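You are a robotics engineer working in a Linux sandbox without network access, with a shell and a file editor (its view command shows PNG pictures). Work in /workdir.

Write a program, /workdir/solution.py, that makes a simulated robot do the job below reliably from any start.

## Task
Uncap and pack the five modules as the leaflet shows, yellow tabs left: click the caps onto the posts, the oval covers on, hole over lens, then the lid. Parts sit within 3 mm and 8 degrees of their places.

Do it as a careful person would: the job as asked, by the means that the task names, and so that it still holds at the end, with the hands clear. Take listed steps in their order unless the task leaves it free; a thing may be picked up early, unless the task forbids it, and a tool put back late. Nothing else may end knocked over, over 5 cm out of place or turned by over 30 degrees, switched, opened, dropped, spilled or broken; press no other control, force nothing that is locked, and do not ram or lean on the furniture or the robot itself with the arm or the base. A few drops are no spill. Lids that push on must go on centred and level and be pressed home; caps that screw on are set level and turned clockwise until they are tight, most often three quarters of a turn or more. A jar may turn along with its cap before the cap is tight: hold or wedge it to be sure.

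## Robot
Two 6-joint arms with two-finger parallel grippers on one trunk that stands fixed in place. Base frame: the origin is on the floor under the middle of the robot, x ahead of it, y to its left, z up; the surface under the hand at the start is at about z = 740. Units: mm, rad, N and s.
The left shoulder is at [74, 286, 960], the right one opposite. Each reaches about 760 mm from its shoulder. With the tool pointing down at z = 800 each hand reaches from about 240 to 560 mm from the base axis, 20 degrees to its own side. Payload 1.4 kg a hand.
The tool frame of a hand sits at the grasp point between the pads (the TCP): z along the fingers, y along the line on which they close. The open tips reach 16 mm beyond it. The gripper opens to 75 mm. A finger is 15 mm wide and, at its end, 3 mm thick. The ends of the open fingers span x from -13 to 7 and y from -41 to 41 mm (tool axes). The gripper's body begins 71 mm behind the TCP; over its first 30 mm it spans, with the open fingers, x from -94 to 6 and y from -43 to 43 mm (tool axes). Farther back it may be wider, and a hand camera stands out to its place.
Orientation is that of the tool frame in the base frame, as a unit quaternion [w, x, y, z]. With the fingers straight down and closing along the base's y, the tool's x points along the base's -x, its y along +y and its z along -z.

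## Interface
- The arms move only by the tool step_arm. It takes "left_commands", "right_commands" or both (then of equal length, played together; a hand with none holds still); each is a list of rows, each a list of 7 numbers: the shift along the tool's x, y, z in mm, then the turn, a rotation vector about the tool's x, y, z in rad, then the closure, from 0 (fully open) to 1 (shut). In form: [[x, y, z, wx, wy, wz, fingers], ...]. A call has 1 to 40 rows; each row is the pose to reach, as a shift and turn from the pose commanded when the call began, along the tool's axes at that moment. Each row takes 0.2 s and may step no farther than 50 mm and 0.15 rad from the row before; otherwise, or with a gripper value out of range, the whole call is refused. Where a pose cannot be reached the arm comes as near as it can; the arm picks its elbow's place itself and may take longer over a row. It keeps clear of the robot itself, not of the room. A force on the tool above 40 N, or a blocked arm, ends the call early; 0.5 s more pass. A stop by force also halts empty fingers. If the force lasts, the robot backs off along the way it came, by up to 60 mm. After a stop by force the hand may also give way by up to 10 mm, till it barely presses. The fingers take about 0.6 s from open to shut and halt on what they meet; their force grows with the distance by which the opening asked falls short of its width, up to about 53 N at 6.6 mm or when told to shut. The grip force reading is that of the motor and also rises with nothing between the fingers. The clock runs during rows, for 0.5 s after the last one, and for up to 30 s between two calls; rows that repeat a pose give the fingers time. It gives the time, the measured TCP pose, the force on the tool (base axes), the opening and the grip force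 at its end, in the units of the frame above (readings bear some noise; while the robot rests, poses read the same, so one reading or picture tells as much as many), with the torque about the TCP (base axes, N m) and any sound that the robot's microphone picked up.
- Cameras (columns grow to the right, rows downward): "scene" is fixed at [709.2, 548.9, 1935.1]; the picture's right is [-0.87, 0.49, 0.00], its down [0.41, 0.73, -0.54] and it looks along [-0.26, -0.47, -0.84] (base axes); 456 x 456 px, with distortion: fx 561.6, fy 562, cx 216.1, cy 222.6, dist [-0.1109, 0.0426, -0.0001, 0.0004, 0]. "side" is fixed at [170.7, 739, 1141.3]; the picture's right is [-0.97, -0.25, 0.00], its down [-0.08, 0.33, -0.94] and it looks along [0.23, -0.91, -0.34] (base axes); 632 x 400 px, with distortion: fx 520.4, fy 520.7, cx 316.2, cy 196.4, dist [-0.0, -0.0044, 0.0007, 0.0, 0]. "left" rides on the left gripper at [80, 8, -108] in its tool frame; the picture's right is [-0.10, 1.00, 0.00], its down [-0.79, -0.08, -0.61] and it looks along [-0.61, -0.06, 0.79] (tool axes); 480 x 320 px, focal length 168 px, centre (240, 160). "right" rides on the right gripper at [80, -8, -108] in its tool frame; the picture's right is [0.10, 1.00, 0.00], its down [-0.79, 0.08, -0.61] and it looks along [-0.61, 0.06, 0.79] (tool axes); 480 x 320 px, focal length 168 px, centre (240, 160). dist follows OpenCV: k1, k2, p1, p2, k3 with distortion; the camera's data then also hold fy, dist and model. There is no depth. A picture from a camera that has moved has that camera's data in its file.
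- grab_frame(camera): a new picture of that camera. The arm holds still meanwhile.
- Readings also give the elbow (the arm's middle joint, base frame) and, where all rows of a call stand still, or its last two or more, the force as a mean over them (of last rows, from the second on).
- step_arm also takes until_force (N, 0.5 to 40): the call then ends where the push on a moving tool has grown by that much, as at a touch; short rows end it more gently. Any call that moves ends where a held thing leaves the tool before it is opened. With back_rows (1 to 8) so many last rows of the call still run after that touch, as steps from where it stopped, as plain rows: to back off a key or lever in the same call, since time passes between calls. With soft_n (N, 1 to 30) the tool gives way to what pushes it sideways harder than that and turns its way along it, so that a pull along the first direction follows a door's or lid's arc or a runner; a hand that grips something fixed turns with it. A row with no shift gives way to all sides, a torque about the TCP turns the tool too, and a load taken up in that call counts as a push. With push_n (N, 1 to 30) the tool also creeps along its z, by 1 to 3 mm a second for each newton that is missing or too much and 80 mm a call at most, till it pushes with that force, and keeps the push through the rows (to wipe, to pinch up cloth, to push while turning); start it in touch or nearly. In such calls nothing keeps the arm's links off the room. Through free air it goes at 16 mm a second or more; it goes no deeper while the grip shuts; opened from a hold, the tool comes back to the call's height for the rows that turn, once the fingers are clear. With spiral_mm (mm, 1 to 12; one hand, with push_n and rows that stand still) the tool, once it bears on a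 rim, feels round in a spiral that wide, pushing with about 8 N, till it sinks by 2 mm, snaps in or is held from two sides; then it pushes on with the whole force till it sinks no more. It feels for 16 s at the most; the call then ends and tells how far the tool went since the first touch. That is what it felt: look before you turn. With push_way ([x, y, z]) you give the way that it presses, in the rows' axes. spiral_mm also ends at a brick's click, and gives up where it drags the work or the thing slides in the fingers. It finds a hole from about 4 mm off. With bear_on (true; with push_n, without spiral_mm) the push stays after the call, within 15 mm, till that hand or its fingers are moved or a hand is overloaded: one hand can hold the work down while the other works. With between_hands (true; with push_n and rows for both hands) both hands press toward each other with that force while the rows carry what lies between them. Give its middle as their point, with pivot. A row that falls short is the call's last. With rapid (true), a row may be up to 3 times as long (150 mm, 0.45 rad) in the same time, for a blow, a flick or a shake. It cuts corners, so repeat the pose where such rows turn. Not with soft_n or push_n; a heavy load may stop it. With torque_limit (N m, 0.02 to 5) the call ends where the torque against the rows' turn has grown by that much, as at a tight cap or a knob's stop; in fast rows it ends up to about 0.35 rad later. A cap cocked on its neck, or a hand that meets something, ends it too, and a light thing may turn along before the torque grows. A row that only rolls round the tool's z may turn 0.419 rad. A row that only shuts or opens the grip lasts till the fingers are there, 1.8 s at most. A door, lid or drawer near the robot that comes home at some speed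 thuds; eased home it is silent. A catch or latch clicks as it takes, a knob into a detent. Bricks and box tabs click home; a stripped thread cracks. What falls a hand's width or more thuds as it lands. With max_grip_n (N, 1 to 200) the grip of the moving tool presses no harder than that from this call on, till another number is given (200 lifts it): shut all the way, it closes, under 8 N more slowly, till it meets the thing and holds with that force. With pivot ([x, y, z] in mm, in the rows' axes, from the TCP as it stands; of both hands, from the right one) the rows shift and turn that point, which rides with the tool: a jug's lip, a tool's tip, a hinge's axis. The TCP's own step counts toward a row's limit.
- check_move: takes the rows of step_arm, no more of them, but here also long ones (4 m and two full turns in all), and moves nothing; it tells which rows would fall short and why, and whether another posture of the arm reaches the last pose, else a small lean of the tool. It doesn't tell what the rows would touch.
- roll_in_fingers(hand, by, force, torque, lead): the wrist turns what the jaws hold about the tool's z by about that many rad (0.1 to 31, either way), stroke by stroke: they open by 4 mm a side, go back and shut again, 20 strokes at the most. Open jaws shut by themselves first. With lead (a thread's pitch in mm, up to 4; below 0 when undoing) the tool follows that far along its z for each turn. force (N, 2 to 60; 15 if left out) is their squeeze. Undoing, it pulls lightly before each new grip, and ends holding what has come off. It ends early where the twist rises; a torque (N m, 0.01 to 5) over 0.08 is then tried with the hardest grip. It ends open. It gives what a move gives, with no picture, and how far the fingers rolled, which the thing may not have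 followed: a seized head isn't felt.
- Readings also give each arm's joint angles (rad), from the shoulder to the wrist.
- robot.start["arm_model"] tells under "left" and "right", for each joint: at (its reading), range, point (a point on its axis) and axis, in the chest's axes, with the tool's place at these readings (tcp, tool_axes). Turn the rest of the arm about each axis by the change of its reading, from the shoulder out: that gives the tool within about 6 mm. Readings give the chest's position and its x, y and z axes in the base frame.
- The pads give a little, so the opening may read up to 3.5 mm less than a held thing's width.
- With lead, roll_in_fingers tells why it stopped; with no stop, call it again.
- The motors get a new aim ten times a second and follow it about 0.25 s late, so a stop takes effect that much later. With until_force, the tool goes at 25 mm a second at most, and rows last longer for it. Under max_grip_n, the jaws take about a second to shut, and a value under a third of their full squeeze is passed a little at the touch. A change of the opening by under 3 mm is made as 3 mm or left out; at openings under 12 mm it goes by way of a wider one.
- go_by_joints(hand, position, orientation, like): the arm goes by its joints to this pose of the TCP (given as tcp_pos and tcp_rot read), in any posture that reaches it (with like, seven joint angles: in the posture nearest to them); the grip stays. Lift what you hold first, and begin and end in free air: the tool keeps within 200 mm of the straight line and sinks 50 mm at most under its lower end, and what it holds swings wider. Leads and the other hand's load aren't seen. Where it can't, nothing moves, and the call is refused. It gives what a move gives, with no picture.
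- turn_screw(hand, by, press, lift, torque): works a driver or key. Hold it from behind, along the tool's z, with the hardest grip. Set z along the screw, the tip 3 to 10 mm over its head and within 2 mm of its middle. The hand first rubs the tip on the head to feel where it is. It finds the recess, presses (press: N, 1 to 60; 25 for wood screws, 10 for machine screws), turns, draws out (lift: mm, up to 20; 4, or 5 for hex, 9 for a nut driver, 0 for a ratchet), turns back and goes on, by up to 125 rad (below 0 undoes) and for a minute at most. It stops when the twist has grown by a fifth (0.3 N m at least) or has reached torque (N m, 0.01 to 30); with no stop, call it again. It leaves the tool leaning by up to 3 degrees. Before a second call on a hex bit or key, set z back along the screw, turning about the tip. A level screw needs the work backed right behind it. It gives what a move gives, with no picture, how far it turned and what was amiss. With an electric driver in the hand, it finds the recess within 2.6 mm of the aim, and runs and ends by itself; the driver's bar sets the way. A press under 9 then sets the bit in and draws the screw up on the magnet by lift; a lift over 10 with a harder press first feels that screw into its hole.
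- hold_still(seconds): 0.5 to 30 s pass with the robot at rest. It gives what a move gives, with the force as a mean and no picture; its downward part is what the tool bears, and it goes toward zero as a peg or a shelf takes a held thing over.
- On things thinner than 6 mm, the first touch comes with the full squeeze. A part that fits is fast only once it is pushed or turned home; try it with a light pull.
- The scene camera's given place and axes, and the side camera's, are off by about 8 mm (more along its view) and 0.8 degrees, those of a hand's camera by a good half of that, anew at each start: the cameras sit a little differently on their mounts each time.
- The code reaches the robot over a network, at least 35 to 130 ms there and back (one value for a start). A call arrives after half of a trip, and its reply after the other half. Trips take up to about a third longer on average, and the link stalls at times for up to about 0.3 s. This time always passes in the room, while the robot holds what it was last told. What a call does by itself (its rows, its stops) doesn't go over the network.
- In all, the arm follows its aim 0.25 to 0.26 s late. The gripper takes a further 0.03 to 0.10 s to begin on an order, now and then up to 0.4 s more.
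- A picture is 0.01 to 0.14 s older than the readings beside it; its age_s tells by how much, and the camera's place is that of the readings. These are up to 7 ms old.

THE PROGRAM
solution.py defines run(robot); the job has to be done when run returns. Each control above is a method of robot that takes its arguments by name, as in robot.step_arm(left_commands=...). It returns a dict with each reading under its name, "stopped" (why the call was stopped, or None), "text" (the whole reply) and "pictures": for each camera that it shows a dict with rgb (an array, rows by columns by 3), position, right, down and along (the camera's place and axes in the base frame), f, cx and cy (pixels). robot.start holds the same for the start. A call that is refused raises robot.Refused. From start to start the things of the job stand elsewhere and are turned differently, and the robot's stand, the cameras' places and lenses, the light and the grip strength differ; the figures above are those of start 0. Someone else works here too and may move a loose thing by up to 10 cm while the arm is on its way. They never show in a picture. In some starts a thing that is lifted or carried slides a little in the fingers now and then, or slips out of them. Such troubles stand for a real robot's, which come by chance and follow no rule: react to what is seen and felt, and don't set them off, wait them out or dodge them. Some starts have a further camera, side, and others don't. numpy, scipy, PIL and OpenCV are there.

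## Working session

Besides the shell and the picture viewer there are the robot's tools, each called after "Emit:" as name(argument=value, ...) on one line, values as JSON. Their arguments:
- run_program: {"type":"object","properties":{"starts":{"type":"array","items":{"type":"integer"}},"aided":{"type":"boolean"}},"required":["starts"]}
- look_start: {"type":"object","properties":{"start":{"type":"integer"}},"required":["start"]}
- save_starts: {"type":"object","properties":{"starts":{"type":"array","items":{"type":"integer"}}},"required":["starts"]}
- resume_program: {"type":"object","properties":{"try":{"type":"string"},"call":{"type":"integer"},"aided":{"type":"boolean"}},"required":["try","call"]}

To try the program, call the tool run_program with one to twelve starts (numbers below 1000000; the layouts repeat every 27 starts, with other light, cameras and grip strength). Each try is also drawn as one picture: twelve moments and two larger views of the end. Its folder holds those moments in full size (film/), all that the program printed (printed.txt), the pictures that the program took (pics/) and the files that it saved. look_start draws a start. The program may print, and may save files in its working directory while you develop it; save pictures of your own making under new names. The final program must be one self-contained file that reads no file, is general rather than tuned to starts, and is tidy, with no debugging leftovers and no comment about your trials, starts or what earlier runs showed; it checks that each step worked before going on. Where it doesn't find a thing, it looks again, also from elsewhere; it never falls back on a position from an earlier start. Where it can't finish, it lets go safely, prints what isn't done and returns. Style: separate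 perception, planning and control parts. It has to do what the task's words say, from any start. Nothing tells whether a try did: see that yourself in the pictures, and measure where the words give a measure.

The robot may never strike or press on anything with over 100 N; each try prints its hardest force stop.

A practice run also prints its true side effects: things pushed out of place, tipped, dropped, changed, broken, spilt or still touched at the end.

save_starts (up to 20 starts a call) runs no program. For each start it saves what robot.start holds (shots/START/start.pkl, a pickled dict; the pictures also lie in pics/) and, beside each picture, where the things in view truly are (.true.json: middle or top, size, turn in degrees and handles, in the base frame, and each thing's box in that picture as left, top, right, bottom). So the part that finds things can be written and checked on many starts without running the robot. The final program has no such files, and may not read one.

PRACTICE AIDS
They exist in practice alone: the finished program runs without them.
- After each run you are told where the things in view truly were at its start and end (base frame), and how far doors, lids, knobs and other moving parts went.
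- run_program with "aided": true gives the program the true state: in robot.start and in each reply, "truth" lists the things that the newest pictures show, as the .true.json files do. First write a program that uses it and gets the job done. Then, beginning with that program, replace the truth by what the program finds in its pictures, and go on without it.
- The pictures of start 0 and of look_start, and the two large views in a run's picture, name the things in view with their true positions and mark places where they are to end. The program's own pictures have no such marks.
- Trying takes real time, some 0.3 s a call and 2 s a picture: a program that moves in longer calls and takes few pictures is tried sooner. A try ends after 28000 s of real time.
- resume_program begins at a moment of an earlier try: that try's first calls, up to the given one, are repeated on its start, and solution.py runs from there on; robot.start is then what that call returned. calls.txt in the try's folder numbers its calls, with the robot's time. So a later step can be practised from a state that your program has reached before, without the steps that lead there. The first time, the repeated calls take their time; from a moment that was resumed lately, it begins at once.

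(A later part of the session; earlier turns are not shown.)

```bash
cd /workdir; wc -l src/*.py; ls; ls runs | tail -20
```

```text
   190 src/a_geometry.py
   309 src/b_shapes.py
   333 src/c_vision.py
   252 src/d_scene.py
   411 src/e_plan.py
   330 src/f_arm.py
   435 src/g_skills.py
   250 src/h_job.py
    59 src/z_dev.py
  2569 total
a1.py
a2.py
a3.py
ba.py
ck.py
devlib.py
dips.py
dv.sh
e1.py
e10.py
e11.py
e12.py
e13.py
e14.py
e15.py
e16.py
e17.py
e18.py
e2.py
e20.py
e21.py
e22.py
e23.py
e24.py
e3.py
e4.py
e5.py
e6.py
e7.py
e8.py
e9.py
ed.py
ed1.py
ed2.py
ed3.py
ed4.py
edge.py
g1.py
g2.py
grip.pkl
h1.py
h2.py
jl.py
k1.py
k10.py
k2.pkl
k2.py
k3.py
k4.py
k5.py
k6.py
k7.pkl
k7.py
k8.py
k9.pkl
k9.py
lib.py
lid0.pkl
lp.py
m1.py
m10.py
m2.py
m3.py
m4.py
m5.py
m6.py
m7.py
m8.py
m9.py
mk.sh
mont.py
nd.npy
nd.py
nd2.py
old
p1.py
p2.py
p3.pkl
p3.py
pics
plate.pkl
plate2.pkl
plot.py
q1.py
runs
s1.py
s2.py
s3.py
s4.py
s5.py
s6.py
shots
solution.py
src
src_bak1
start0
t.py
t1.py
t2.py
t3.py
t4.py
t5.py
t6.py
truth.py
up.py
v
x_common.py
023_start3
024_start24
025_start24
026_start24
027_start24
028_start24
029_start24
030_start24
031_start24
032_start24
033_start24
034_start2
034_start24
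035_start24
036_start2
036_start24
037_start2
038_start0
038_start5
039_start5
```

```bash
cd /workdir; cat src/f_arm.py
```

```text
# ======================================================================================
# Control: the arms, their calibration and their friction
# ======================================================================================

class Calibration:
    """A Kalman filter for the plate's pose and for what parts an arm's readings from the truth."""

    OFFSET, SAG, PLAY, FLANGE, DRIFT, BASE = (slice(6 * k, 6 * k + 6) for k in range(6))
    MEAN = 1e-3 * np.array([[0, 0, 0, 0, 0, 0], [0, 7, 3, 25, 45, 0], [3.2, 1.6, 0.4, 1.4, 1.7, 1.4],
                            [0, 0, 500, 0, -2, -1], [0, 0, 0, 0, 0, 0], [0, 0, 0, 0, -14, 0]]).ravel()
    SPREAD = 1e-3 * np.array([[12, 20, 20, 70, 60, 60], [0.1, 4, 3, 8, 14, 0.1], [0.6, 0.5, 0.3, 0.3, 0.4, 0.3],
                              [500, 400, 600, 3, 3, 3], [0.8, 0.8, 1.0, 1.7, 1.7, 1.2], [4e3, 4e3, 3e3, 2, 3, 0.1]]).ravel()
    OUTLIER = 14.0

    def __init__(self):
        self.start_over(np.eye(4))

    def part(self, side):
        first = 3 + len(self.MEAN) * (side == "right")
        return slice(first, first + len(self.MEAN))

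    def plate(self, state=None):
        state = self.state if state is None else state
        zero = np.zeros(state.shape[:-1])
        return pose(np.stack([state[..., 0], state[..., 1], zero + TABLE_Z], -1),
                    rotation(np.stack([zero, zero, state[..., 2]], -1)))

    def start_over(self, plate):
        self.state = np.r_[plate[:2, 3], yaw_of(plate), self.MEAN, self.MEAN]
        self.covariance = np.diag(np.r_[30, 30, 0.03, self.SPREAD, self.SPREAD] ** 2)

    def fix_plate(self):
        """Take the plate's pose as exact from now on."""
        self.covariance = self.covariance - self.covariance[:, :3] @ np.linalg.solve(self.covariance[:3, :3], self.covariance[:3])
        self.covariance[:3], self.covariance[:, :3] = 0.0, 0.0

    def forget_drift(self, side, distance):
        """What was learnt of one spot fades as the hand leaves it."""
        keep = np.exp(-distance / 120.0)
        index = np.arange(len(self.state))[self.part(side)][self.DRIFT]
        self.state[index] *= keep
        self.covariance[index] *= keep
        self.covariance[:, index] *= keep
        self.covariance[index, index] += (1 - keep ** 2) * self.SPREAD[self.DRIFT] ** 2

    def update(self, predict, seen, information):
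        """Take in a relative pose that was seen; predict gives that pose for an array of states."""
        noise = np.linalg.inv(information + np.diag([1e-4] * 3 + [1.0] * 3))
        noise += np.diag([0.08, 0.08, 0.08, 4e-4, 4e-4, 4e-4]) ** 2
        steps = np.sqrt(np.abs(np.diag(self.covariance))) * 1e-2 + 1e-7
        state = self.state
        for _ in range(3):
            errors = pose_step(inverse(seen) @ predict(np.vstack([state, state + np.diag(steps)])))
            jacobian = ((errors[1:] - errors[0]) / steps[:, None]).T
            surprise = errors[0] + jacobian @ (self.state - state)
            doubt = np.linalg.inv(jacobian @ self.covariance @ jacobian.T + noise)
            gain = self.covariance @ jacobian.T @ doubt
            state = self.state - gain @ surprise
        distance = np.sqrt(surprise @ doubt @ surprise)
        if distance < self.OUTLIER:
            self.state = state
            self.covariance = self.covariance - gain @ jacobian @ self.covariance
            self.covariance = (self.covariance + self.covariance.T) / 2
        return distance


class Link:
    """The calls to the robot, with the newest readings."""

    def __init__(self, robot):
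        self.robot, self.reading, self.arms = robot, robot.start, []
        self.clicks = 0

    def call(self, name, **arguments):
        try:
            reply = getattr(self.robot, name)(**arguments)
        except self.robot.Refused as refusal:
            raise Trouble(f"the robot refused {name}: {refusal}") from None
        self.clicks += any(sound in str(reply.get("heard")) for sound in ("snap", "click", "pop"))
        if "left_tcp_pos" in reply:
            self.reading = reply
            for arm in self.arms:
                arm.read(reply)
        return reply

    def picture(self, camera):
        return self.call("grab_frame", camera=camera)["pictures"][camera]


class Arm:
    """One arm, moved by true poses of its tool: it makes up for friction, play and offsets."""

    OPEN = 75.0
    MIDDLE = np.array([0.0, 0.45, 1.6, 1.09, np.pi / 2, 0.0])
    STIFFNESS = np.array([80e3, 80e3, 80e3, 10e3, 10e3, 10e3])      # N mm per rad
    LAG = {1: np.array([7, 23, 13, 22, 17, 10]) * 1e-3, -1: np.array([7, 28, 18, 22, 17, 14]) * 1e-3}   # by sense of turning
    SCATTER = np.array([1.5, 2, 2, 5, 4, 4]) * 1e-3                 # by how much a joint misses its mark

    def __init__(self, link, side, calibration):
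        self.link, self.side, self.calibration = link, side, calibration
        self.chain = Chain(link.reading, side)
        self.q, self.slack = self.chain.home.copy(), np.zeros(6)
        self.lag = dict(self.LAG)
        self.closure, self.mount = 0.0, None
        self.load, self.load_pose = None, None
        self.read(link.reading)
        self.aim_q = self.q.copy()
        link.arms.append(self)

    # ---- where the arm is

    def read(self, reply):
        w, x, y, z = reply[self.side + "_tcp_rot"]
        self.read_pose = pose(reply[self.side + "_tcp_pos"], Rotation.from_quat([x, y, z, w]).as_matrix())
        q = np.array(reply[self.side + "_joint angles"])[Chain.JOINTS]
        tool, jacobian = self.chain.jacobian(q)
        shift = jacobian[:3]
        q = q + shift.T @ np.linalg.solve(shift @ shift.T + 4e4 * np.eye(3), self.read_pose[:3, 3] - tool[:3, 3])
        self.take_up_slack(q)
        self.width = reply[self.side + "_gripper_width"]
        self.force = np.array(reply[self.side + "_force"])

    def take_up_slack(self, q):
        play = np.maximum(self.parameters()[Calibration.PLAY], 2e-4)
        self.slack = np.clip(self.slack + (q - self.q) / play, -1, 1)
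        self.q = q

    def parameters(self, state=None):
        return (self.calibration.state if state is None else state)[..., self.calibration.part(self.side)]

    def joint_error(self, q, slack, parameters):
        tool, points, axes = self.chain.frames(q)
        lever = apply(tool, np.array([[-44.0, 0.0, -130.0]])) - points
        load = -np.cross(axes, lever)[..., 2] / 300
        return (parameters[..., Calibration.OFFSET] + parameters[..., Calibration.DRIFT]
                + parameters[..., Calibration.SAG] * load - parameters[..., Calibration.PLAY] * slack)

    def tool_at(self, q, slack, state=None):
        parameters = self.parameters(state)
        tool = self.chain.forward(q + self.joint_error(q, slack, parameters))
        return self.footing(parameters) @ tool @ step_pose(parameters[..., Calibration.FLANGE])

    def footing(self, parameters):
        """How the arm's foot has to stand, given that the TCP reads nearly true in the middle posture."""
        true = self.chain.forward(self.MIDDLE + self.joint_error(self.MIDDLE, 0.0, parameters))
        return pose(self.chain.forward(self.MIDDLE)[:3, 3]) @ step_pose(parameters[..., Calibration.BASE]) @ pose(-true[..., :3, 3])

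    @property
    def tool(self):
        return self.tool_at(self.q, self.slack)

    @property
    def from_below(self):
        return self.load is not None and self.load_pose[2, 2] > 0 and self.load.kind is MODULE

    def joints_for(self, goal):
        """The readings at which the tool truly is at the goal, without play, and the miss."""
        parameters = self.parameters()
        goal = inverse(self.footing(parameters)) @ goal @ inverse(step_pose(parameters[Calibration.FLANGE]))
        q, miss = self.chain.solve(goal)
        return q - self.joint_error(q, 0.0, parameters), miss

    def rough_joints(self, goals):
        parameters = self.parameters()
        q, short = self.chain.posture(inverse(self.footing(parameters)) @ goals)
        return q - parameters[Calibration.OFFSET], short

    def station(self, first_joint, radius, height):
        """A tool pose with the fingers down, straight ahead of the first joint at this angle."""
        bearing = -self.chain.mirror * first_joint
        return pose([*(self.chain.base[:2] + radius * np.array([np.cos(bearing), np.sin(bearing)])), height], tool_axes(bearing))

    def force_lead(self, force, point):
        """How far the joints' commands have to be ahead to push with this force at this point."""
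        tool, points, axes = self.chain.frames(self.q)
        return np.cross(axes, apply(tool @ inverse(self.tool), point) - points) @ force / self.STIFFNESS

    def hulls(self):
        """Convex bodies that hold the whole arm."""
        hand = gripper_hulls(self.width) + [box_corners((-90, -45, -215), (5, 45, -100)), box_corners((0, -22, -134), (104, 22, -102))]
        joints, cube = self.chain.frames(self.q)[1], box_corners((-45,) * 3, (45,) * 3)
        return [apply(self.tool, hull) for hull in hand] + [np.vstack([a + cube, b + cube]) for a, b in zip(joints[:4], joints[1:5])]

    def look(self):
        shot = Shot(self.link.picture(self.side), self.tool @ self.mount)
        return shot.masked([apply(self.tool, hull) for hull in gripper_hulls(self.width)])

    def learn_from_plate(self, shot, fit):
        def predict(states):
            return inverse(self.tool_at(self.q, self.slack, states) @ self.mount) @ self.calibration.plate(states)

        distance = self.calibration.update(predict, inverse(shot.camera) @ fit.pose, fit.information)
        shot.camera = self.tool @ self.mount
        return distance

    # ---- moving

    def rows(self, aims):
        steps = pose_step(inverse(self.chain.forward(self.aim_q)) @ self.chain.forward(aims))
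        return [[*map(float, step), float(self.closure)] for step in steps]

    def send(self, aims, **options):
        """Command these joint angles, a row each."""
        aims = np.clip(np.atleast_2d(aims), self.chain.low + 0.002, self.chain.high - 0.002)
        before = self.tool
        for first in range(0, len(aims), 16):
            part = aims[first:first + 16] if len(aims) - first > 22 else aims[first:]
            reply = self.link.call("step_arm", **{self.side + "_commands": self.rows(part)}, **options)
            self.aim_q = part[-1]
            if "out of reach" in reply["text"]:
                reply = {**reply, "stopped": reply["stopped"] or "out of reach"}
            if reply["stopped"]:
                self.regain_command()
            if reply["stopped"] or len(part) != 16:
                break
        self.calibration.forget_drift(self.side, np.linalg.norm((self.tool - before)[:3] @ [100, 0, 0, 1]))
        return reply

    def regain_command(self):
        """After a stop it is unknown what the joints are told: give them a whole pose, here or near by."""
        self.aim_q = self.q.copy()
        for shift in ([0, 0, 0], [10, 0, 10], [25, 0, 25], [50, 0, 50]):
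            frame = shifted(self.chain.forward(self.q), shift)
            x, y, z, w = Rotation.from_matrix(frame[:3, :3]).as_quat()
            with contextlib.suppress(Trouble):
                self.link.call("go_by_joints", hand=self.side, position=frame[:3, 3].tolist(), orientation=[w, x, y, z])
                self.aim_q = self.chain.solve(frame)[0]
                break

    def lead(self, direction):
        """How far the command has to be ahead of each joint to move it."""
        return np.where(direction > 0, self.lag[1], -self.lag[-1]) * np.abs(direction)

    def follow(self, path, rest=2, **options):
        """Move through postures given without play, leading each joint by its friction."""
        play = self.parameters()[Calibration.PLAY]
        here, ahead, slack, aims = self.q - play * self.slack, self.aim_q - self.q, self.slack, []
        for q in path:
            moving = np.abs(q - here) > 0.0012
            direction = np.sign(q - here) * moving
            here, slack = np.where(moving, q, here), np.where(moving, direction, slack)
            ahead = np.where(moving, self.lead(direction), np.clip(ahead, -0.7 * self.lag[-1], 0.7 * self.lag[1]))
            aims.append(here + play * slack + ahead)
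        reply = self.send(self.spaced(aims + aims[-1:] * rest), **options)
        self.slack = np.where(np.abs(path - path[-1]).max(0) > 0.02, slack, self.slack)
        return reply

    def spaced(self, aims):
        """The same way with rows added where a step would be too long."""
        result, last = [], self.aim_q
        for aim in aims:
            step = pose_step(inverse(self.chain.forward(last)) @ self.chain.forward(aim))
            count = int(max(np.linalg.norm(step[:3]) / 44, np.linalg.norm(step[3:]) / 0.135, np.abs(aim - last).max() / 0.135)) + 1
            result += [last + (aim - last) * (k + 1) / count for k in range(count)]
            last = aim
        return np.array(result)

    def move(self, goal, speed=150.0, rest=2, **options):
        """Take the tool along a straight line, easing in at the end."""
        step = pose_step(inverse(self.tool) @ goal)
        seconds = max(np.linalg.norm(step[:3]) / speed, np.linalg.norm(step[3:]) / 0.5)
        count = int(np.ceil(1.3 * seconds / 0.2))
        share = 1 - (1 - np.arange(1, count + 1) / count) ** 1.4
        frames = between(self.tool, goal, share)
        return self.follow(self.joints_for(frames)[0], rest, **options)

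    def swing(self, q, rest=2):
        """Go to a posture along a straight line in joint space."""
        count = int(np.abs(q - self.q).max() / 0.1) + 1
        return self.follow(self.q + (q - self.q) * (np.arange(1, count + 1) / count)[:, None], rest)

    def settle(self, goal, tolerance=0.7, tries=8, weight=(1, 1, 0.7, 20, 20, 15)):
        """Nudge the joints until the tool is at the goal; true if it was there already."""
        subsets, weight = grid(*[[0, 1]] * 6), np.array(weight)
        for attempt in range(tries):
            tool = self.tool
            error = weight * np.r_[goal[:3, 3] - tool[:3, 3], rotation_vector(goal[:3, :3] @ tool[:3, :3].T)]
            if np.linalg.norm(error) < tolerance * (1.25 if attempt == 0 else 1):
                return attempt == 0
            columns = (weight[:, None] * self.chain.jacobian(self.q)[1]) * subsets[:, None, :]
            rows = np.swapaxes(columns, 1, 2)
            changes = np.linalg.solve(rows @ columns + 25.0 * np.eye(6), (rows @ error)[..., None])
            left = ((columns @ changes)[..., 0] - error) ** 2
            jitter = (columns * self.SCATTER * 0.6) ** 2
            cost = left.sum(1) + jitter.sum((1, 2))
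            change = changes[1 + cost[1:].argmin(), :, 0]
            self.nudge(change)
        return False

    def nudge(self, change, learn=True):
        direction = np.sign(change)
        play = self.parameters()[Calibration.PLAY]
        before, ahead = self.q, self.aim_q - self.q
        travel = change + play * (direction - self.slack) * (direction != 0)
        needed = np.abs(self.lead(direction))
        lead = np.where(direction != 0, direction * np.clip(direction * ahead, needed, 1.4 * needed),
                        np.clip(ahead, -0.7 * self.lag[-1], 0.7 * self.lag[1]))
        self.send(self.spaced([before + travel + lead] * 2))
        moved = learn & ((self.q - before) * direction > 0.001)
        for sense in (1, -1):
            felt = np.clip(sense * (self.aim_q - self.q), 0.5 * self.LAG[sense], 1.5 * self.LAG[sense])
            self.lag[sense] = self.lag[sense] + 0.3 * (moved & (direction == sense)) * (felt - self.lag[sense])

    def sweep(self, point):
        """How a point that rides with the tool moves with each of the first three joints."""
        _, points, axes = self.chain.frames(self.q)
        return np.cross(axes, apply(self.chain.forward(self.q), point) - points)[:3].T

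    def aim_dip(self, point, target, gap=2.0, tolerance=0.35, tries=6):
        """Nudge the arm until a dip takes this point of the tool to the target; true if it was so already."""
        for attempt in range(tries):
            sweep = self.sweep(point)
            down = sweep[:, 1] / -sweep[2, 1]
            away = target - apply(self.tool, point)
            if np.linalg.norm(away + away[2] * down) < tolerance * (1.5 if attempt == 0 else 1) and abs(away[2] + gap) < 1.2:
                return attempt == 0
            change = np.linalg.solve(sweep, away - gap * down)
            worth = np.abs(change) * np.linalg.norm(sweep, axis=0) > [0.2, 1.0, 0.2]
            self.nudge(np.r_[change * worth, 0, 0, 0])
        return False

    def dip(self, point, depth):
        """Lower the tool by the second joint alone, so that the friction of the others cannot lead it astray."""
        self.nudge(np.eye(6)[1] * depth / -self.sweep(point)[2, 1], learn=False)

    def set_width(self, width, **options):
        self.closure = float(np.clip(1 - width / self.OPEN, 0, 1))
        return self.send([self.aim_q] * 2, **options)
```

```bash
cd /workdir; cat src/g_skills.py
```

```text
# ======================================================================================
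# Control: looking, taking, handing over and pressing home
# ======================================================================================

class Hands:
    """What the two arms can do with the things of the scene."""

    CALIBRATION_VIEWS = [(0, 15, 290, 18), (35, 25, 240, 15), (-35, 25, 240, 15), (0, 35, 210, 12), (0, 5, 230, 30),
                         (50, 5, 220, 22), (-50, 10, 220, 22), (0, 20, 200, 16)]    # turn, lean, distance, off centre

    def __init__(self, robot):
        self.link, self.calibration = Link(robot), Calibration()
        self.left, self.right = self.arms = [Arm(self.link, side, self.calibration) for side in ("left", "right")]
        self.scene = Scene()
        self.planner = Planner(self.scene, self.arms)
        self.met = {}       # the postures in which the hands last met

    # ---- getting about

    def travel(self, arm, goal, rest=3):
        reply = arm.follow(self.planner.route(arm, goal), rest)
        self.carry_along()
        if reply["stopped"] or np.linalg.norm((arm.tool - goal)[:3, 3]) > 15:
            raise Trouble(f"the {arm.side} hand did not get through: {reply['stopped']}")

    def move(self, arm, goal, speed=60.0, rest=3):
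        reply = arm.move(goal, speed, rest)
        self.carry_along()
        if reply["stopped"]:
            raise Trouble(f"the {arm.side} hand was stopped: {reply['stopped']}")
        return reply

    def view(self, arm, target, distance, turn=0.0, lean=0.0, off=16 * DEG):
        """Take the hand to where its camera sees the target; false if that cannot be done."""
        tool = self.planner.view(arm, target, distance, turn, lean, off)
        with contextlib.suppress(Trouble):
            if tool is not None:
                self.travel(arm, tool)
                return True
        return False

    def stand_by(self, arm):
        station = arm.station(-0.5, 300, 900)
        if np.linalg.norm((arm.tool - station)[:3, 3]) > 30:
            self.travel(arm, station, 0)

    def carry_along(self):
        for arm in self.arms:
            if arm.load:
                arm.load.pose = arm.tool @ arm.load_pose

    # ---- looking

    def look(self, arm, at_other=False):
        """A shot from the hand's camera; the plate, if it is in view, corrects the arm's pose."""
        self.carry_along()
        shot, other = arm.look(), self.planner.other(arm).hulls()
        shape, hulls = self.scene.landmark()
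        clear = shot.masked(hulls + other)
        if np.linalg.norm(shot.eye - apply(self.scene.plate, [-40, 0, 0])) < 300 and clear.share_seen(shape, self.scene.plate) > 0.4:
            fit = fit_shape(clear, shape, self.scene.plate, [4, 4, 4, 0.02, 0.02, 0.02], reaches=(6, 4, 2.5, 1.5))
            before = arm.tool  # DEV
            if fit.share > 0.6 and fit.matched > 50:
                arm.learn_from_plate(shot, fit)
                self.carry_along()
            dbg('    plate', fit.matched, '%.2f' % fit.share, (arm.tool - before)[:3, 3])  # DEV
        return shot if at_other else shot.masked(other)

    def calibrate(self, arm):
        """Learn the arm's errors from views of the plate; gives the shots that showed it."""
        shots = []
        for turn, lean, distance, off in self.CALIBRATION_VIEWS:
            if self.view(arm, apply(self.scene.plate, [-35, 0, 8]), distance, turn * DEG, lean * DEG, off * DEG):
                shot = arm.look().masked(self.planner.other(arm).hulls())
                fit = search_plate(shot, BARE_PLATE, self.scene.plate)
                if fit.share > 0.6 and arm.learn_from_plate(shot, fit) < Calibration.OUTLIER:
                    self.scene.plate = self.calibration.plate()
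                    shots.append(shot)
                dbg('  cal', arm.side, fit.matched, '%.2f' % fit.share, len(shots))  # DEV
        return shots

    def sight(self, arm, thing, reach):
        """Look at a loose thing and bring its pose up to date."""
        shot = self.look(arm).masked(self.scene.clutter(thing), 1)
        if not thing.refine(shot, reach):
            raise Lost(thing, "is not where it was")
        thing.find_front(shot)
        show(self, 'sight', thing)  # DEV

    def recognise(self, arm, thing):
        """Take a first close look at a thing, which may lie otherwise, or be something else, than it seemed."""
        shot = self.look(arm).masked(self.scene.clutter(thing), 1)
        thing.doubt(LOOSE)
        if len(thing.kinds) > 1 or thing.kind in (COVER, OVERTURNED_COVER):
            found = self.scene.identify([shot], thing.pose, thing.kinds, 12)
            if found is None:
                raise Lost(thing, "is not where it was")
            agree = np.sign(found.pose[:3, 0] @ thing.pose[:3, 0])
            front = found.front + agree * thing.front * (found.kind is thing.kind)
            thing.kind, thing.pose, thing.front = found.kind, found.pose, front
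        if not thing.refine(shot, 12, span(24 * DEG, 8 * DEG) if thing.kind.period else [0]):
            raise Lost(thing, "is not where it was")
        thing.find_front(shot)
        show(self, 'recognise', thing)  # DEV

    def inspect(self, arm, things):
        """Look at things in their seats from aslant; gives those that do not show there."""
        places = np.array([thing.place for thing in things])
        distance = 230 if any(thing.kind.long for thing in things) else 150 + np.ptp(places, axis=0).max() / 4
        target, missing = places.mean(0) + 10 * UP, list(things)
        for turn, lean in ((0, 28), (25, 18)):
            if missing and self.view(arm, target, distance, self.planner.square_on(arm, target) + turn * DEG, lean * DEG):
                shot = self.look(arm)
                for thing in list(missing):
                    thing.doubt(SEATED * ([1, 1, 0.1, 0.2, 0.2, 0.01] if thing.kind is MODULE else 1))
                    seen = thing.refine(shot, 2, span(12 * DEG, 6 * DEG) if thing.kind is COVER else [0])
                    if seen and (thing.kind not in FRONT_EVIDENCE or FRONT_EVIDENCE[thing.kind](shot, thing.pose) > -0.05):
                        missing.remove(thing)
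                    show(self, 'inspect %s %s' % (seen, thing not in missing), thing)  # DEV
        return missing

    def feel_load(self, arm):
        thing = arm.load
        if thing and arm.width < 2 * min(thing.kind.waist[:2]) - 5:
            arm.load = None
            raise Lost(thing, "slipped out of the fingers")

    def check_load(self, arm, fresh=False):
        """See that the load is still in the fingers, and how it sits there."""
        self.feel_load(arm)
        thing, kind, turns = arm.load, arm.load.kind, [0.0]
        if fresh and kind is MODULE and arm.width < 2 * kind.waist[0] + 1:
            arm.load_pose = inverse(kind.squared(inverse(arm.load_pose)))
            arm.load_pose[1, 3] = 0.0
        elif fresh and kind.oval and abs(kind.askew(inverse(arm.load_pose))) < 60 * DEG:
            turns = np.linspace(0, kind.askew(inverse(arm.load_pose)), 9)
        shot = self.look(arm)
        spread = [0.8, 0.2, 0.8, 0.01, 0.03, 0.03] if fresh else [0.15, 0.15, 0.15, 0.005, 0.02, 0.015]
        spin, sinking = np.kron(np.eye(2), arm.load_pose[:3, :3]), np.r_[thing.pose[2, :3], 0, 0, 0]
        before = thing.pose
        for reach, wider in ((1.0 if len(turns) > 1 else 0.0, 1), (7.0, 4)):
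            thing.doubt((spin.T @ np.diag(np.square(spread)) @ spin + 0.7 * np.outer(sinking, sinking)) * wider ** 2)
            if thing.refine(shot, reach, turns, enough=0.5 if kind is LID else 0.6):
                arm.load_pose = inverse(arm.tool) @ thing.pose
                dbg('    in hand', wider, inverse(arm.tool)[:3, :3] @ (thing.pose - before)[:3, 3], pose_step(inverse(before) @ thing.pose)[3:] / DEG, 'askew %.1f' % (kind.askew(inverse(arm.load_pose)) / DEG))  # DEV
                show(self, 'held', thing)  # DEV
                return
        raise Trouble(f"the {kind.name} has shifted in the fingers")

    # ---- taking and letting go

    def close_on(self, arm, thing, squeeze):
        width, opening = thing.kind.width(inverse(thing.pose) @ arm.tool), arm.width
        arm.set_width(0, max_grip_n=squeeze)
        dbg('    closed', arm.width, 'expected %.1f' % width)  # DEV
        if not 2 * min(thing.kind.waist[:2]) - 5 < arm.width < width + 3:
            arm.set_width(opening)
            raise Trouble(f"the fingers did not close on the {thing.kind.name}")
        arm.load, arm.load_pose = thing, inverse(arm.tool) @ thing.pose
        if thing.kind.long:
            arm.load_pose = inverse(thing.kind.squared(inverse(arm.load_pose)))
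        arm.load_pose[1, 3] = 0.0

    def let_go(self, arm, gap=4.0):
        self.carry_along()
        arm.set_width(arm.width + 1 + 2 * gap)
        arm.load = None

    def approach(self, thing, plan_for):
        """Bring a hand close over the thing, as the plan has it, which is made anew if the thing lies otherwise."""
        for _ in range(4):
            plan, kind, before = plan_for(thing), thing.kind, thing.pose
            if plan.arm is None:
                raise Trouble(f"no hand can get at the {kind.name}")
            arm, grip = plan.arm, plan.grasp.grips
            dbg('  plan', kind.name, arm.side, 'cost %.1f' % plan.cost, 'final', plan.final, 'lean %.0f' % (180 - tilt_of(grip) / DEG), 'askew %.0f' % (kind.askew(grip) / DEG), 'open %.1f' % plan.grasp.openings, None if plan.goal is None else plan.goal[:3, 3])  # DEV
            self.stand_by(self.planner.other(arm))
            arm.closure = 1 - plan.grasp.openings / Arm.OPEN
            self.travel(arm, self.planner.side_view(arm, thing.level @ grip))
            self.recognise(arm, thing)
            if thing.kind is not kind:
                raise Trouble(f"what seemed a {kind.name} is a {thing.kind.name}")
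            if self.unmoved(before, thing.pose):
                clear = max(kind.height - apply(grip, TIP_CORNER)[2], 0)
                for height in (clear + 18, clear + 5):
                    self.move(arm, raised(thing.level @ grip, height))
                    self.sight(arm, thing, 3)
                if self.unmoved(before, thing.pose, 1.6):
                    return plan
        raise Trouble(f"the {thing.kind.name} does not show clearly")

    @staticmethod
    def unmoved(before, after, leeway=1.0):
        change = pose_step(inverse(before) @ after)
        return np.linalg.norm(change[:2]) < 5 * leeway and abs(change[5]) < 10 * DEG * leeway

    def take(self, thing, plan_for):
        """Pick a thing up; gives the arm that has it."""
        plan = self.approach(thing, plan_for)
        arm, goal = plan.arm, thing.level @ plan.grasp.grips
        self.move(arm, goal, 30)
        arm.settle(goal, min(0.3 * plan.grasp.gaps + 0.2, 1.0))
        dbg('    settled', (arm.tool - goal)[:3, 3])  # DEV
        self.close_on(arm, thing, thing.kind.squeeze)
        self.move(arm, raised(arm.tool, 22), 50)
        self.check_load(arm, fresh=True)
        return arm

    # ---- setting down

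    def push(self, arm, force, point, shares=(0.3, 0.55, 0.8, 1.0)):
        """Push harder and harder; true if something clicked."""
        base, lead, last, clicks = arm.aim_q, arm.force_lead(force, point), 0.0, self.link.clicks
        for share in shares:
            reply = arm.send(arm.spaced([base + s * lead for s in ((last + share) / 2, share, share, share)]))
            last = share
            dbg('    push %.0f' % (share * np.linalg.norm(force)), arm.force, arm.tool[:3, 3], arm.width)  # DEV
            if self.link.clicks > clicks or reply["stopped"]:
                break
        return self.link.clicks > clicks

    def relax(self, arm):
        arm.send(arm.spaced([arm.q] * 2))
        self.carry_along()

    def holding(self, arm, goal, height=0.0):
        """The tool's pose with the load this high over its goal."""
        return raised(goal @ inverse(arm.load_pose), height)

    def set_down(self, arm, goal):
        thing = arm.load
        self.travel(arm, self.holding(arm, goal, 14))
        self.feel_load(arm)
        self.look(arm)
        self.move(arm, self.holding(arm, goal, -3), 20)
        self.relax(arm)
        self.let_go(arm)
        thing.pose = flat_pose(*thing.place[:2], goal[2, 3], yaw_of(thing.pose))
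        self.move(arm, raised(arm.tool, 40))
        self.recognise(arm, thing)

    def find_foot(self, arm, spot):
        """Stand the load on a known floor for a moment: one camera cannot tell how deep in the fingers it sits."""
        thing = arm.load
        self.travel(arm, self.holding(arm, spot, 12))
        self.check_load(arm)
        self.move(arm, self.holding(arm, spot, -6), 15)
        shot = self.look(arm)
        ray = thing.place - shot.eye
        error = ray * (spot[2, 3] - thing.place[2]) / ray[2]
        dbg('    foot', error, 'tips %.1f' % (hand_points(arm.tool, arm.width)[:, 2].min() - spot[2, 3]), arm.force)  # DEV
        if np.linalg.norm(error) < 6:
            arm.load_pose = inverse(arm.tool) @ shifted(thing.pose, error)
        self.move(arm, raised(arm.tool, 26), 40, 0)

    def line_up(self, arm, goal, height):
        """Bring the load to this height over its goal, looking at it on the way down."""
        here = arm.load.place - goal[:3, 3]
        if np.linalg.norm(here[:2]) < 80 and here[2] > height and abs(yaw_of(inverse(goal) @ arm.load.pose)) < 0.2:
            self.move(arm, self.holding(arm, goal, height + 8))
        else:
            self.travel(arm, self.holding(arm, goal, height + 14))
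        self.check_load(arm)
        self.move(arm, self.holding(arm, goal, height + 2), 30)
        self.check_load(arm)
        arm.settle(self.holding(arm, goal, height))
        self.carry_along()
        checkpoint(self, arm=arm.side, goal=goal)  # DEV
        show(self, 'lined', arm.load, arm)  # DEV

    def work_in(self, arm, goal, entry):
        """Feel gently for the way onto a seat that leaves little play."""
        mouth = raised(goal, entry)
        for aside in ([0, 0], [0, 0], [1.2, 0], [-1.2, 0], [0, 1.2], [0, -1.2]):
            for _ in range(3):
                self.check_load(arm)
                if arm.aim_dip(arm.load_pose[:3, 3], apply(mouth, [*aside, 0])):
                    break
            self.carry_along()
            for depth in (arm.load.place[2] - mouth[2, 3] + 3, 3):
                arm.dip(arm.load_pose[:3, 3], depth)
                self.check_load(arm)
                dbg('    dipped', aside, pose_step(inverse(mouth) @ arm.load.pose) / [1, 1, 1, DEG, DEG, DEG], arm.force)  # DEV
                if arm.load.place[2] < mouth[2, 3] - 1.5:
                    return
            self.move(arm, raised(arm.tool, 4), 20)
        raise Trouble(f"the {arm.load.kind.name} finds no way onto its seat")

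    def gauge_lid(self, arm):
        """See exactly how the clear lid sits in the fingers: it shows best before a red tray."""
        lid, tool = arm.load, self.planner.over_tray(arm)
        if tool is not None:
            self.travel(arm, tool)
            self.feel_load(arm)
            shot = self.look(arm)
            lid.doubt([3, 0.3, 2, 0.01, 0.02, 0.015])
            before = lid.pose  # DEV
            if lid.refine(shot, 4, shape=LID_OVER_TRAY, enough=0.4):
                arm.load_pose = inverse(arm.tool) @ lid.pose
            dbg('    gauged', pose_step(inverse(before) @ lid.pose) / [1, 1, 1, DEG, DEG, DEG], np.sqrt(np.diag(lid.covariance)))  # DEV

    def hover(self, arm, goal, height):
        """Hold the lid exactly over its seat, where there is but a millimetre of play."""
        self.travel(arm, self.holding(arm, goal, height + 20))
        self.look(arm)
        self.move(arm, self.holding(arm, goal, height + 1), 20)
        for _ in range(5):
            self.look(arm)
            if arm.settle(self.holding(arm, goal, height), 0.45, 8, (1, 1, 0.3, 20, 20, 70)):
                break
        self.feel_load(arm)
        self.carry_along()
        dbg('    hovers', pose_step(inverse(goal) @ arm.load.pose) / [1, 1, 1, DEG, DEG, DEG])  # DEV
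        checkpoint(self, arm=arm.side, goal=goal)  # DEV

    def press_home(self, thing, force, along=0.0):
        """Press on the top of a thing with the shut finger tips; true if it clicked."""
        before, thing.pose = thing.pose, thing.pose @ pose([along, 0, 0])
        plan, top, thing.pose = self.planner.press(thing), thing.level, before
        if plan.arm is None:
            raise Trouble(f"no hand can press the {thing.kind.name} home")
        arm, clicks = plan.arm, self.link.clicks
        if self.planner.other(arm).load is None:
            self.stand_by(self.planner.other(arm))
        arm.closure = 1.0
        self.travel(arm, raised(top @ plan.grasp.grips, 14))
        self.look(arm)
        self.move(arm, top @ plan.grasp.grips, 20)
        self.push(arm, -force * UP, apply(top, thing.kind.height * UP))
        self.relax(arm)
        self.move(arm, raised(arm.tool, 25), 60, 0)
        return self.link.clicks > clicks

    # ---- from hand to hand

    def join(self, holder, kind, shape, squeeze):
        """Let the other hand take hold of the holder's load from the far side, where it shows this shape."""
        thing, taker = holder.load, self.planner.other(holder)
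        place, grasp = self.planner.meeting(holder, Grasps.facing(kind, inverse(holder.load_pose)))
        side = -np.sign(grasp.grips[2, 2])
        dbg('  meeting', place[:3, 3], place[:3, 2])  # DEV
        self.travel(holder, place @ inverse(holder.load_pose))
        self.check_load(holder)
        seen = Thing(kind, thing.pose)
        seen.doubt([4, 4, 3, 0.01, 0.01, 0.2])

        def waiting(behind):
            return seen.pose @ pose(behind * side * UP) @ grasp.grips

        def see(reach, turns=(0.0,)):
            before = seen.pose
            if not seen.refine(self.look(taker, True), reach, turns, shape):
                raise Trouble(f"the {taker.side} hand does not see the {thing.kind.name} in the other")
            grasp.grips = flat_pose(0, 0, 0, -yaw_of(inverse(before) @ seen.pose)) @ grasp.grips
            dbg('    taker sees', pose_step(inverse(thing.pose) @ seen.pose) / [1, 1, 1, DEG, DEG, DEG], np.sqrt(np.diag(seen.covariance))[:3])  # DEV

        taker.closure = 1 - grasp.openings / Arm.OPEN
        self.travel(taker, waiting(45))
        with self.backing_off(taker):
            see(12, np.arange(0, np.pi, 10 * DEG) if shape is CONTACTS else [0.0])
            face = 0.0 if side < 0 else kind.height
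            overlap = (side * (face - apply(grasp.grips, [TIP_CORNER, TIP_CORNER * [-1, 1, 1]])[:, 2])).max()
            self.move(taker, waiting(overlap + 10))
            see(3)

            in_holder = inverse(holder.tool) @ seen.pose
            taker.set_width(12)
            self.move(taker, waiting(overlap - 7), 20)
            gap = side * (inverse(holder.tool @ in_holder) @ taker.tool - grasp.grips)[2, 3] - overlap
            dbg('    touch: gap %.1f' % gap, 'holder moved', (holder.tool @ in_holder - seen.pose)[:3, 3], taker.force, holder.force)  # DEV
            in_holder = in_holder @ pose(side * gap * UP)
            seen.pose = holder.tool @ in_holder
            self.move(taker, waiting(overlap + 8), 40, 0)
            taker.set_width(grasp.openings)

            seen.pose = holder.tool @ in_holder
            seen.doubt([2, 2, 0.3, 0.005, 0.005, 0.03])
            see(3)
            self.move(taker, waiting(0), 25)
            taker.settle(waiting(0), 1.0)
            self.feel_load(holder)
            self.close_on(taker, seen, squeeze)
        return seen

    @contextlib.contextmanager
    def backing_off(self, arm):
        """If anything goes wrong near the other hand, this one draws back the way it came."""
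        try:
            yield
        except Trouble:
            self.draw_back(arm, -arm.tool[:3, 2])
            raise

    def draw_back(self, arm, way, distance=45.0):
        self.move(arm, shifted(arm.tool, distance * way), 50, 0)

    def pull_apart(self, holder, taker):
        """Draw the holder's part off the taker's, along the axis of the latter."""
        axis, before = taker.load.pose[:3, 2], holder.tool - taker.tool
        popped = self.push(holder, 20 * axis, holder.load.place)
        if not popped and (holder.tool - taker.tool - before)[:3, 3] @ axis < 12:
            self.relax(holder)
            self.let_go(taker, 8)
            self.draw_back(taker, -axis)
            raise Trouble("the cap does not come off")
        self.draw_back(holder, axis)

    def hand_back(self, giver):
        """Pass a module that is held from below to the other hand, in the postures in which they met."""
        module, taker = giver.load, self.planner.other(giver)
        give, take = (arm.tool_at(*self.met[arm.side]) for arm in (giver, taker))
        place = give @ giver.load_pose
        axis = place[:3, 2]
        take = place @ self.planner.square_grip(taker, MODULE, place, inverse(place) @ take)
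        taker.closure = 1 - 36 / Arm.OPEN
        self.travel(taker, shifted(take, 60 * axis))
        self.move(giver, give, 120)
        giver.settle(give)
        self.feel_load(giver)
        with self.backing_off(taker):
            self.move(taker, shifted(take, 20 * axis), 50)
            before = module.pose
            module.find_front(self.look(taker, True))
            giver.load_pose = giver.load_pose @ inverse(before) @ module.pose
            self.move(taker, take, 25)
            taker.settle(take)
            self.carry_along()
            self.close_on(taker, module, MODULE.squeeze)
        self.let_go(giver, 8)
        self.draw_back(giver, -axis)
        self.stand_by(giver)
        self.check_load(taker, fresh=True)
        return taker
```

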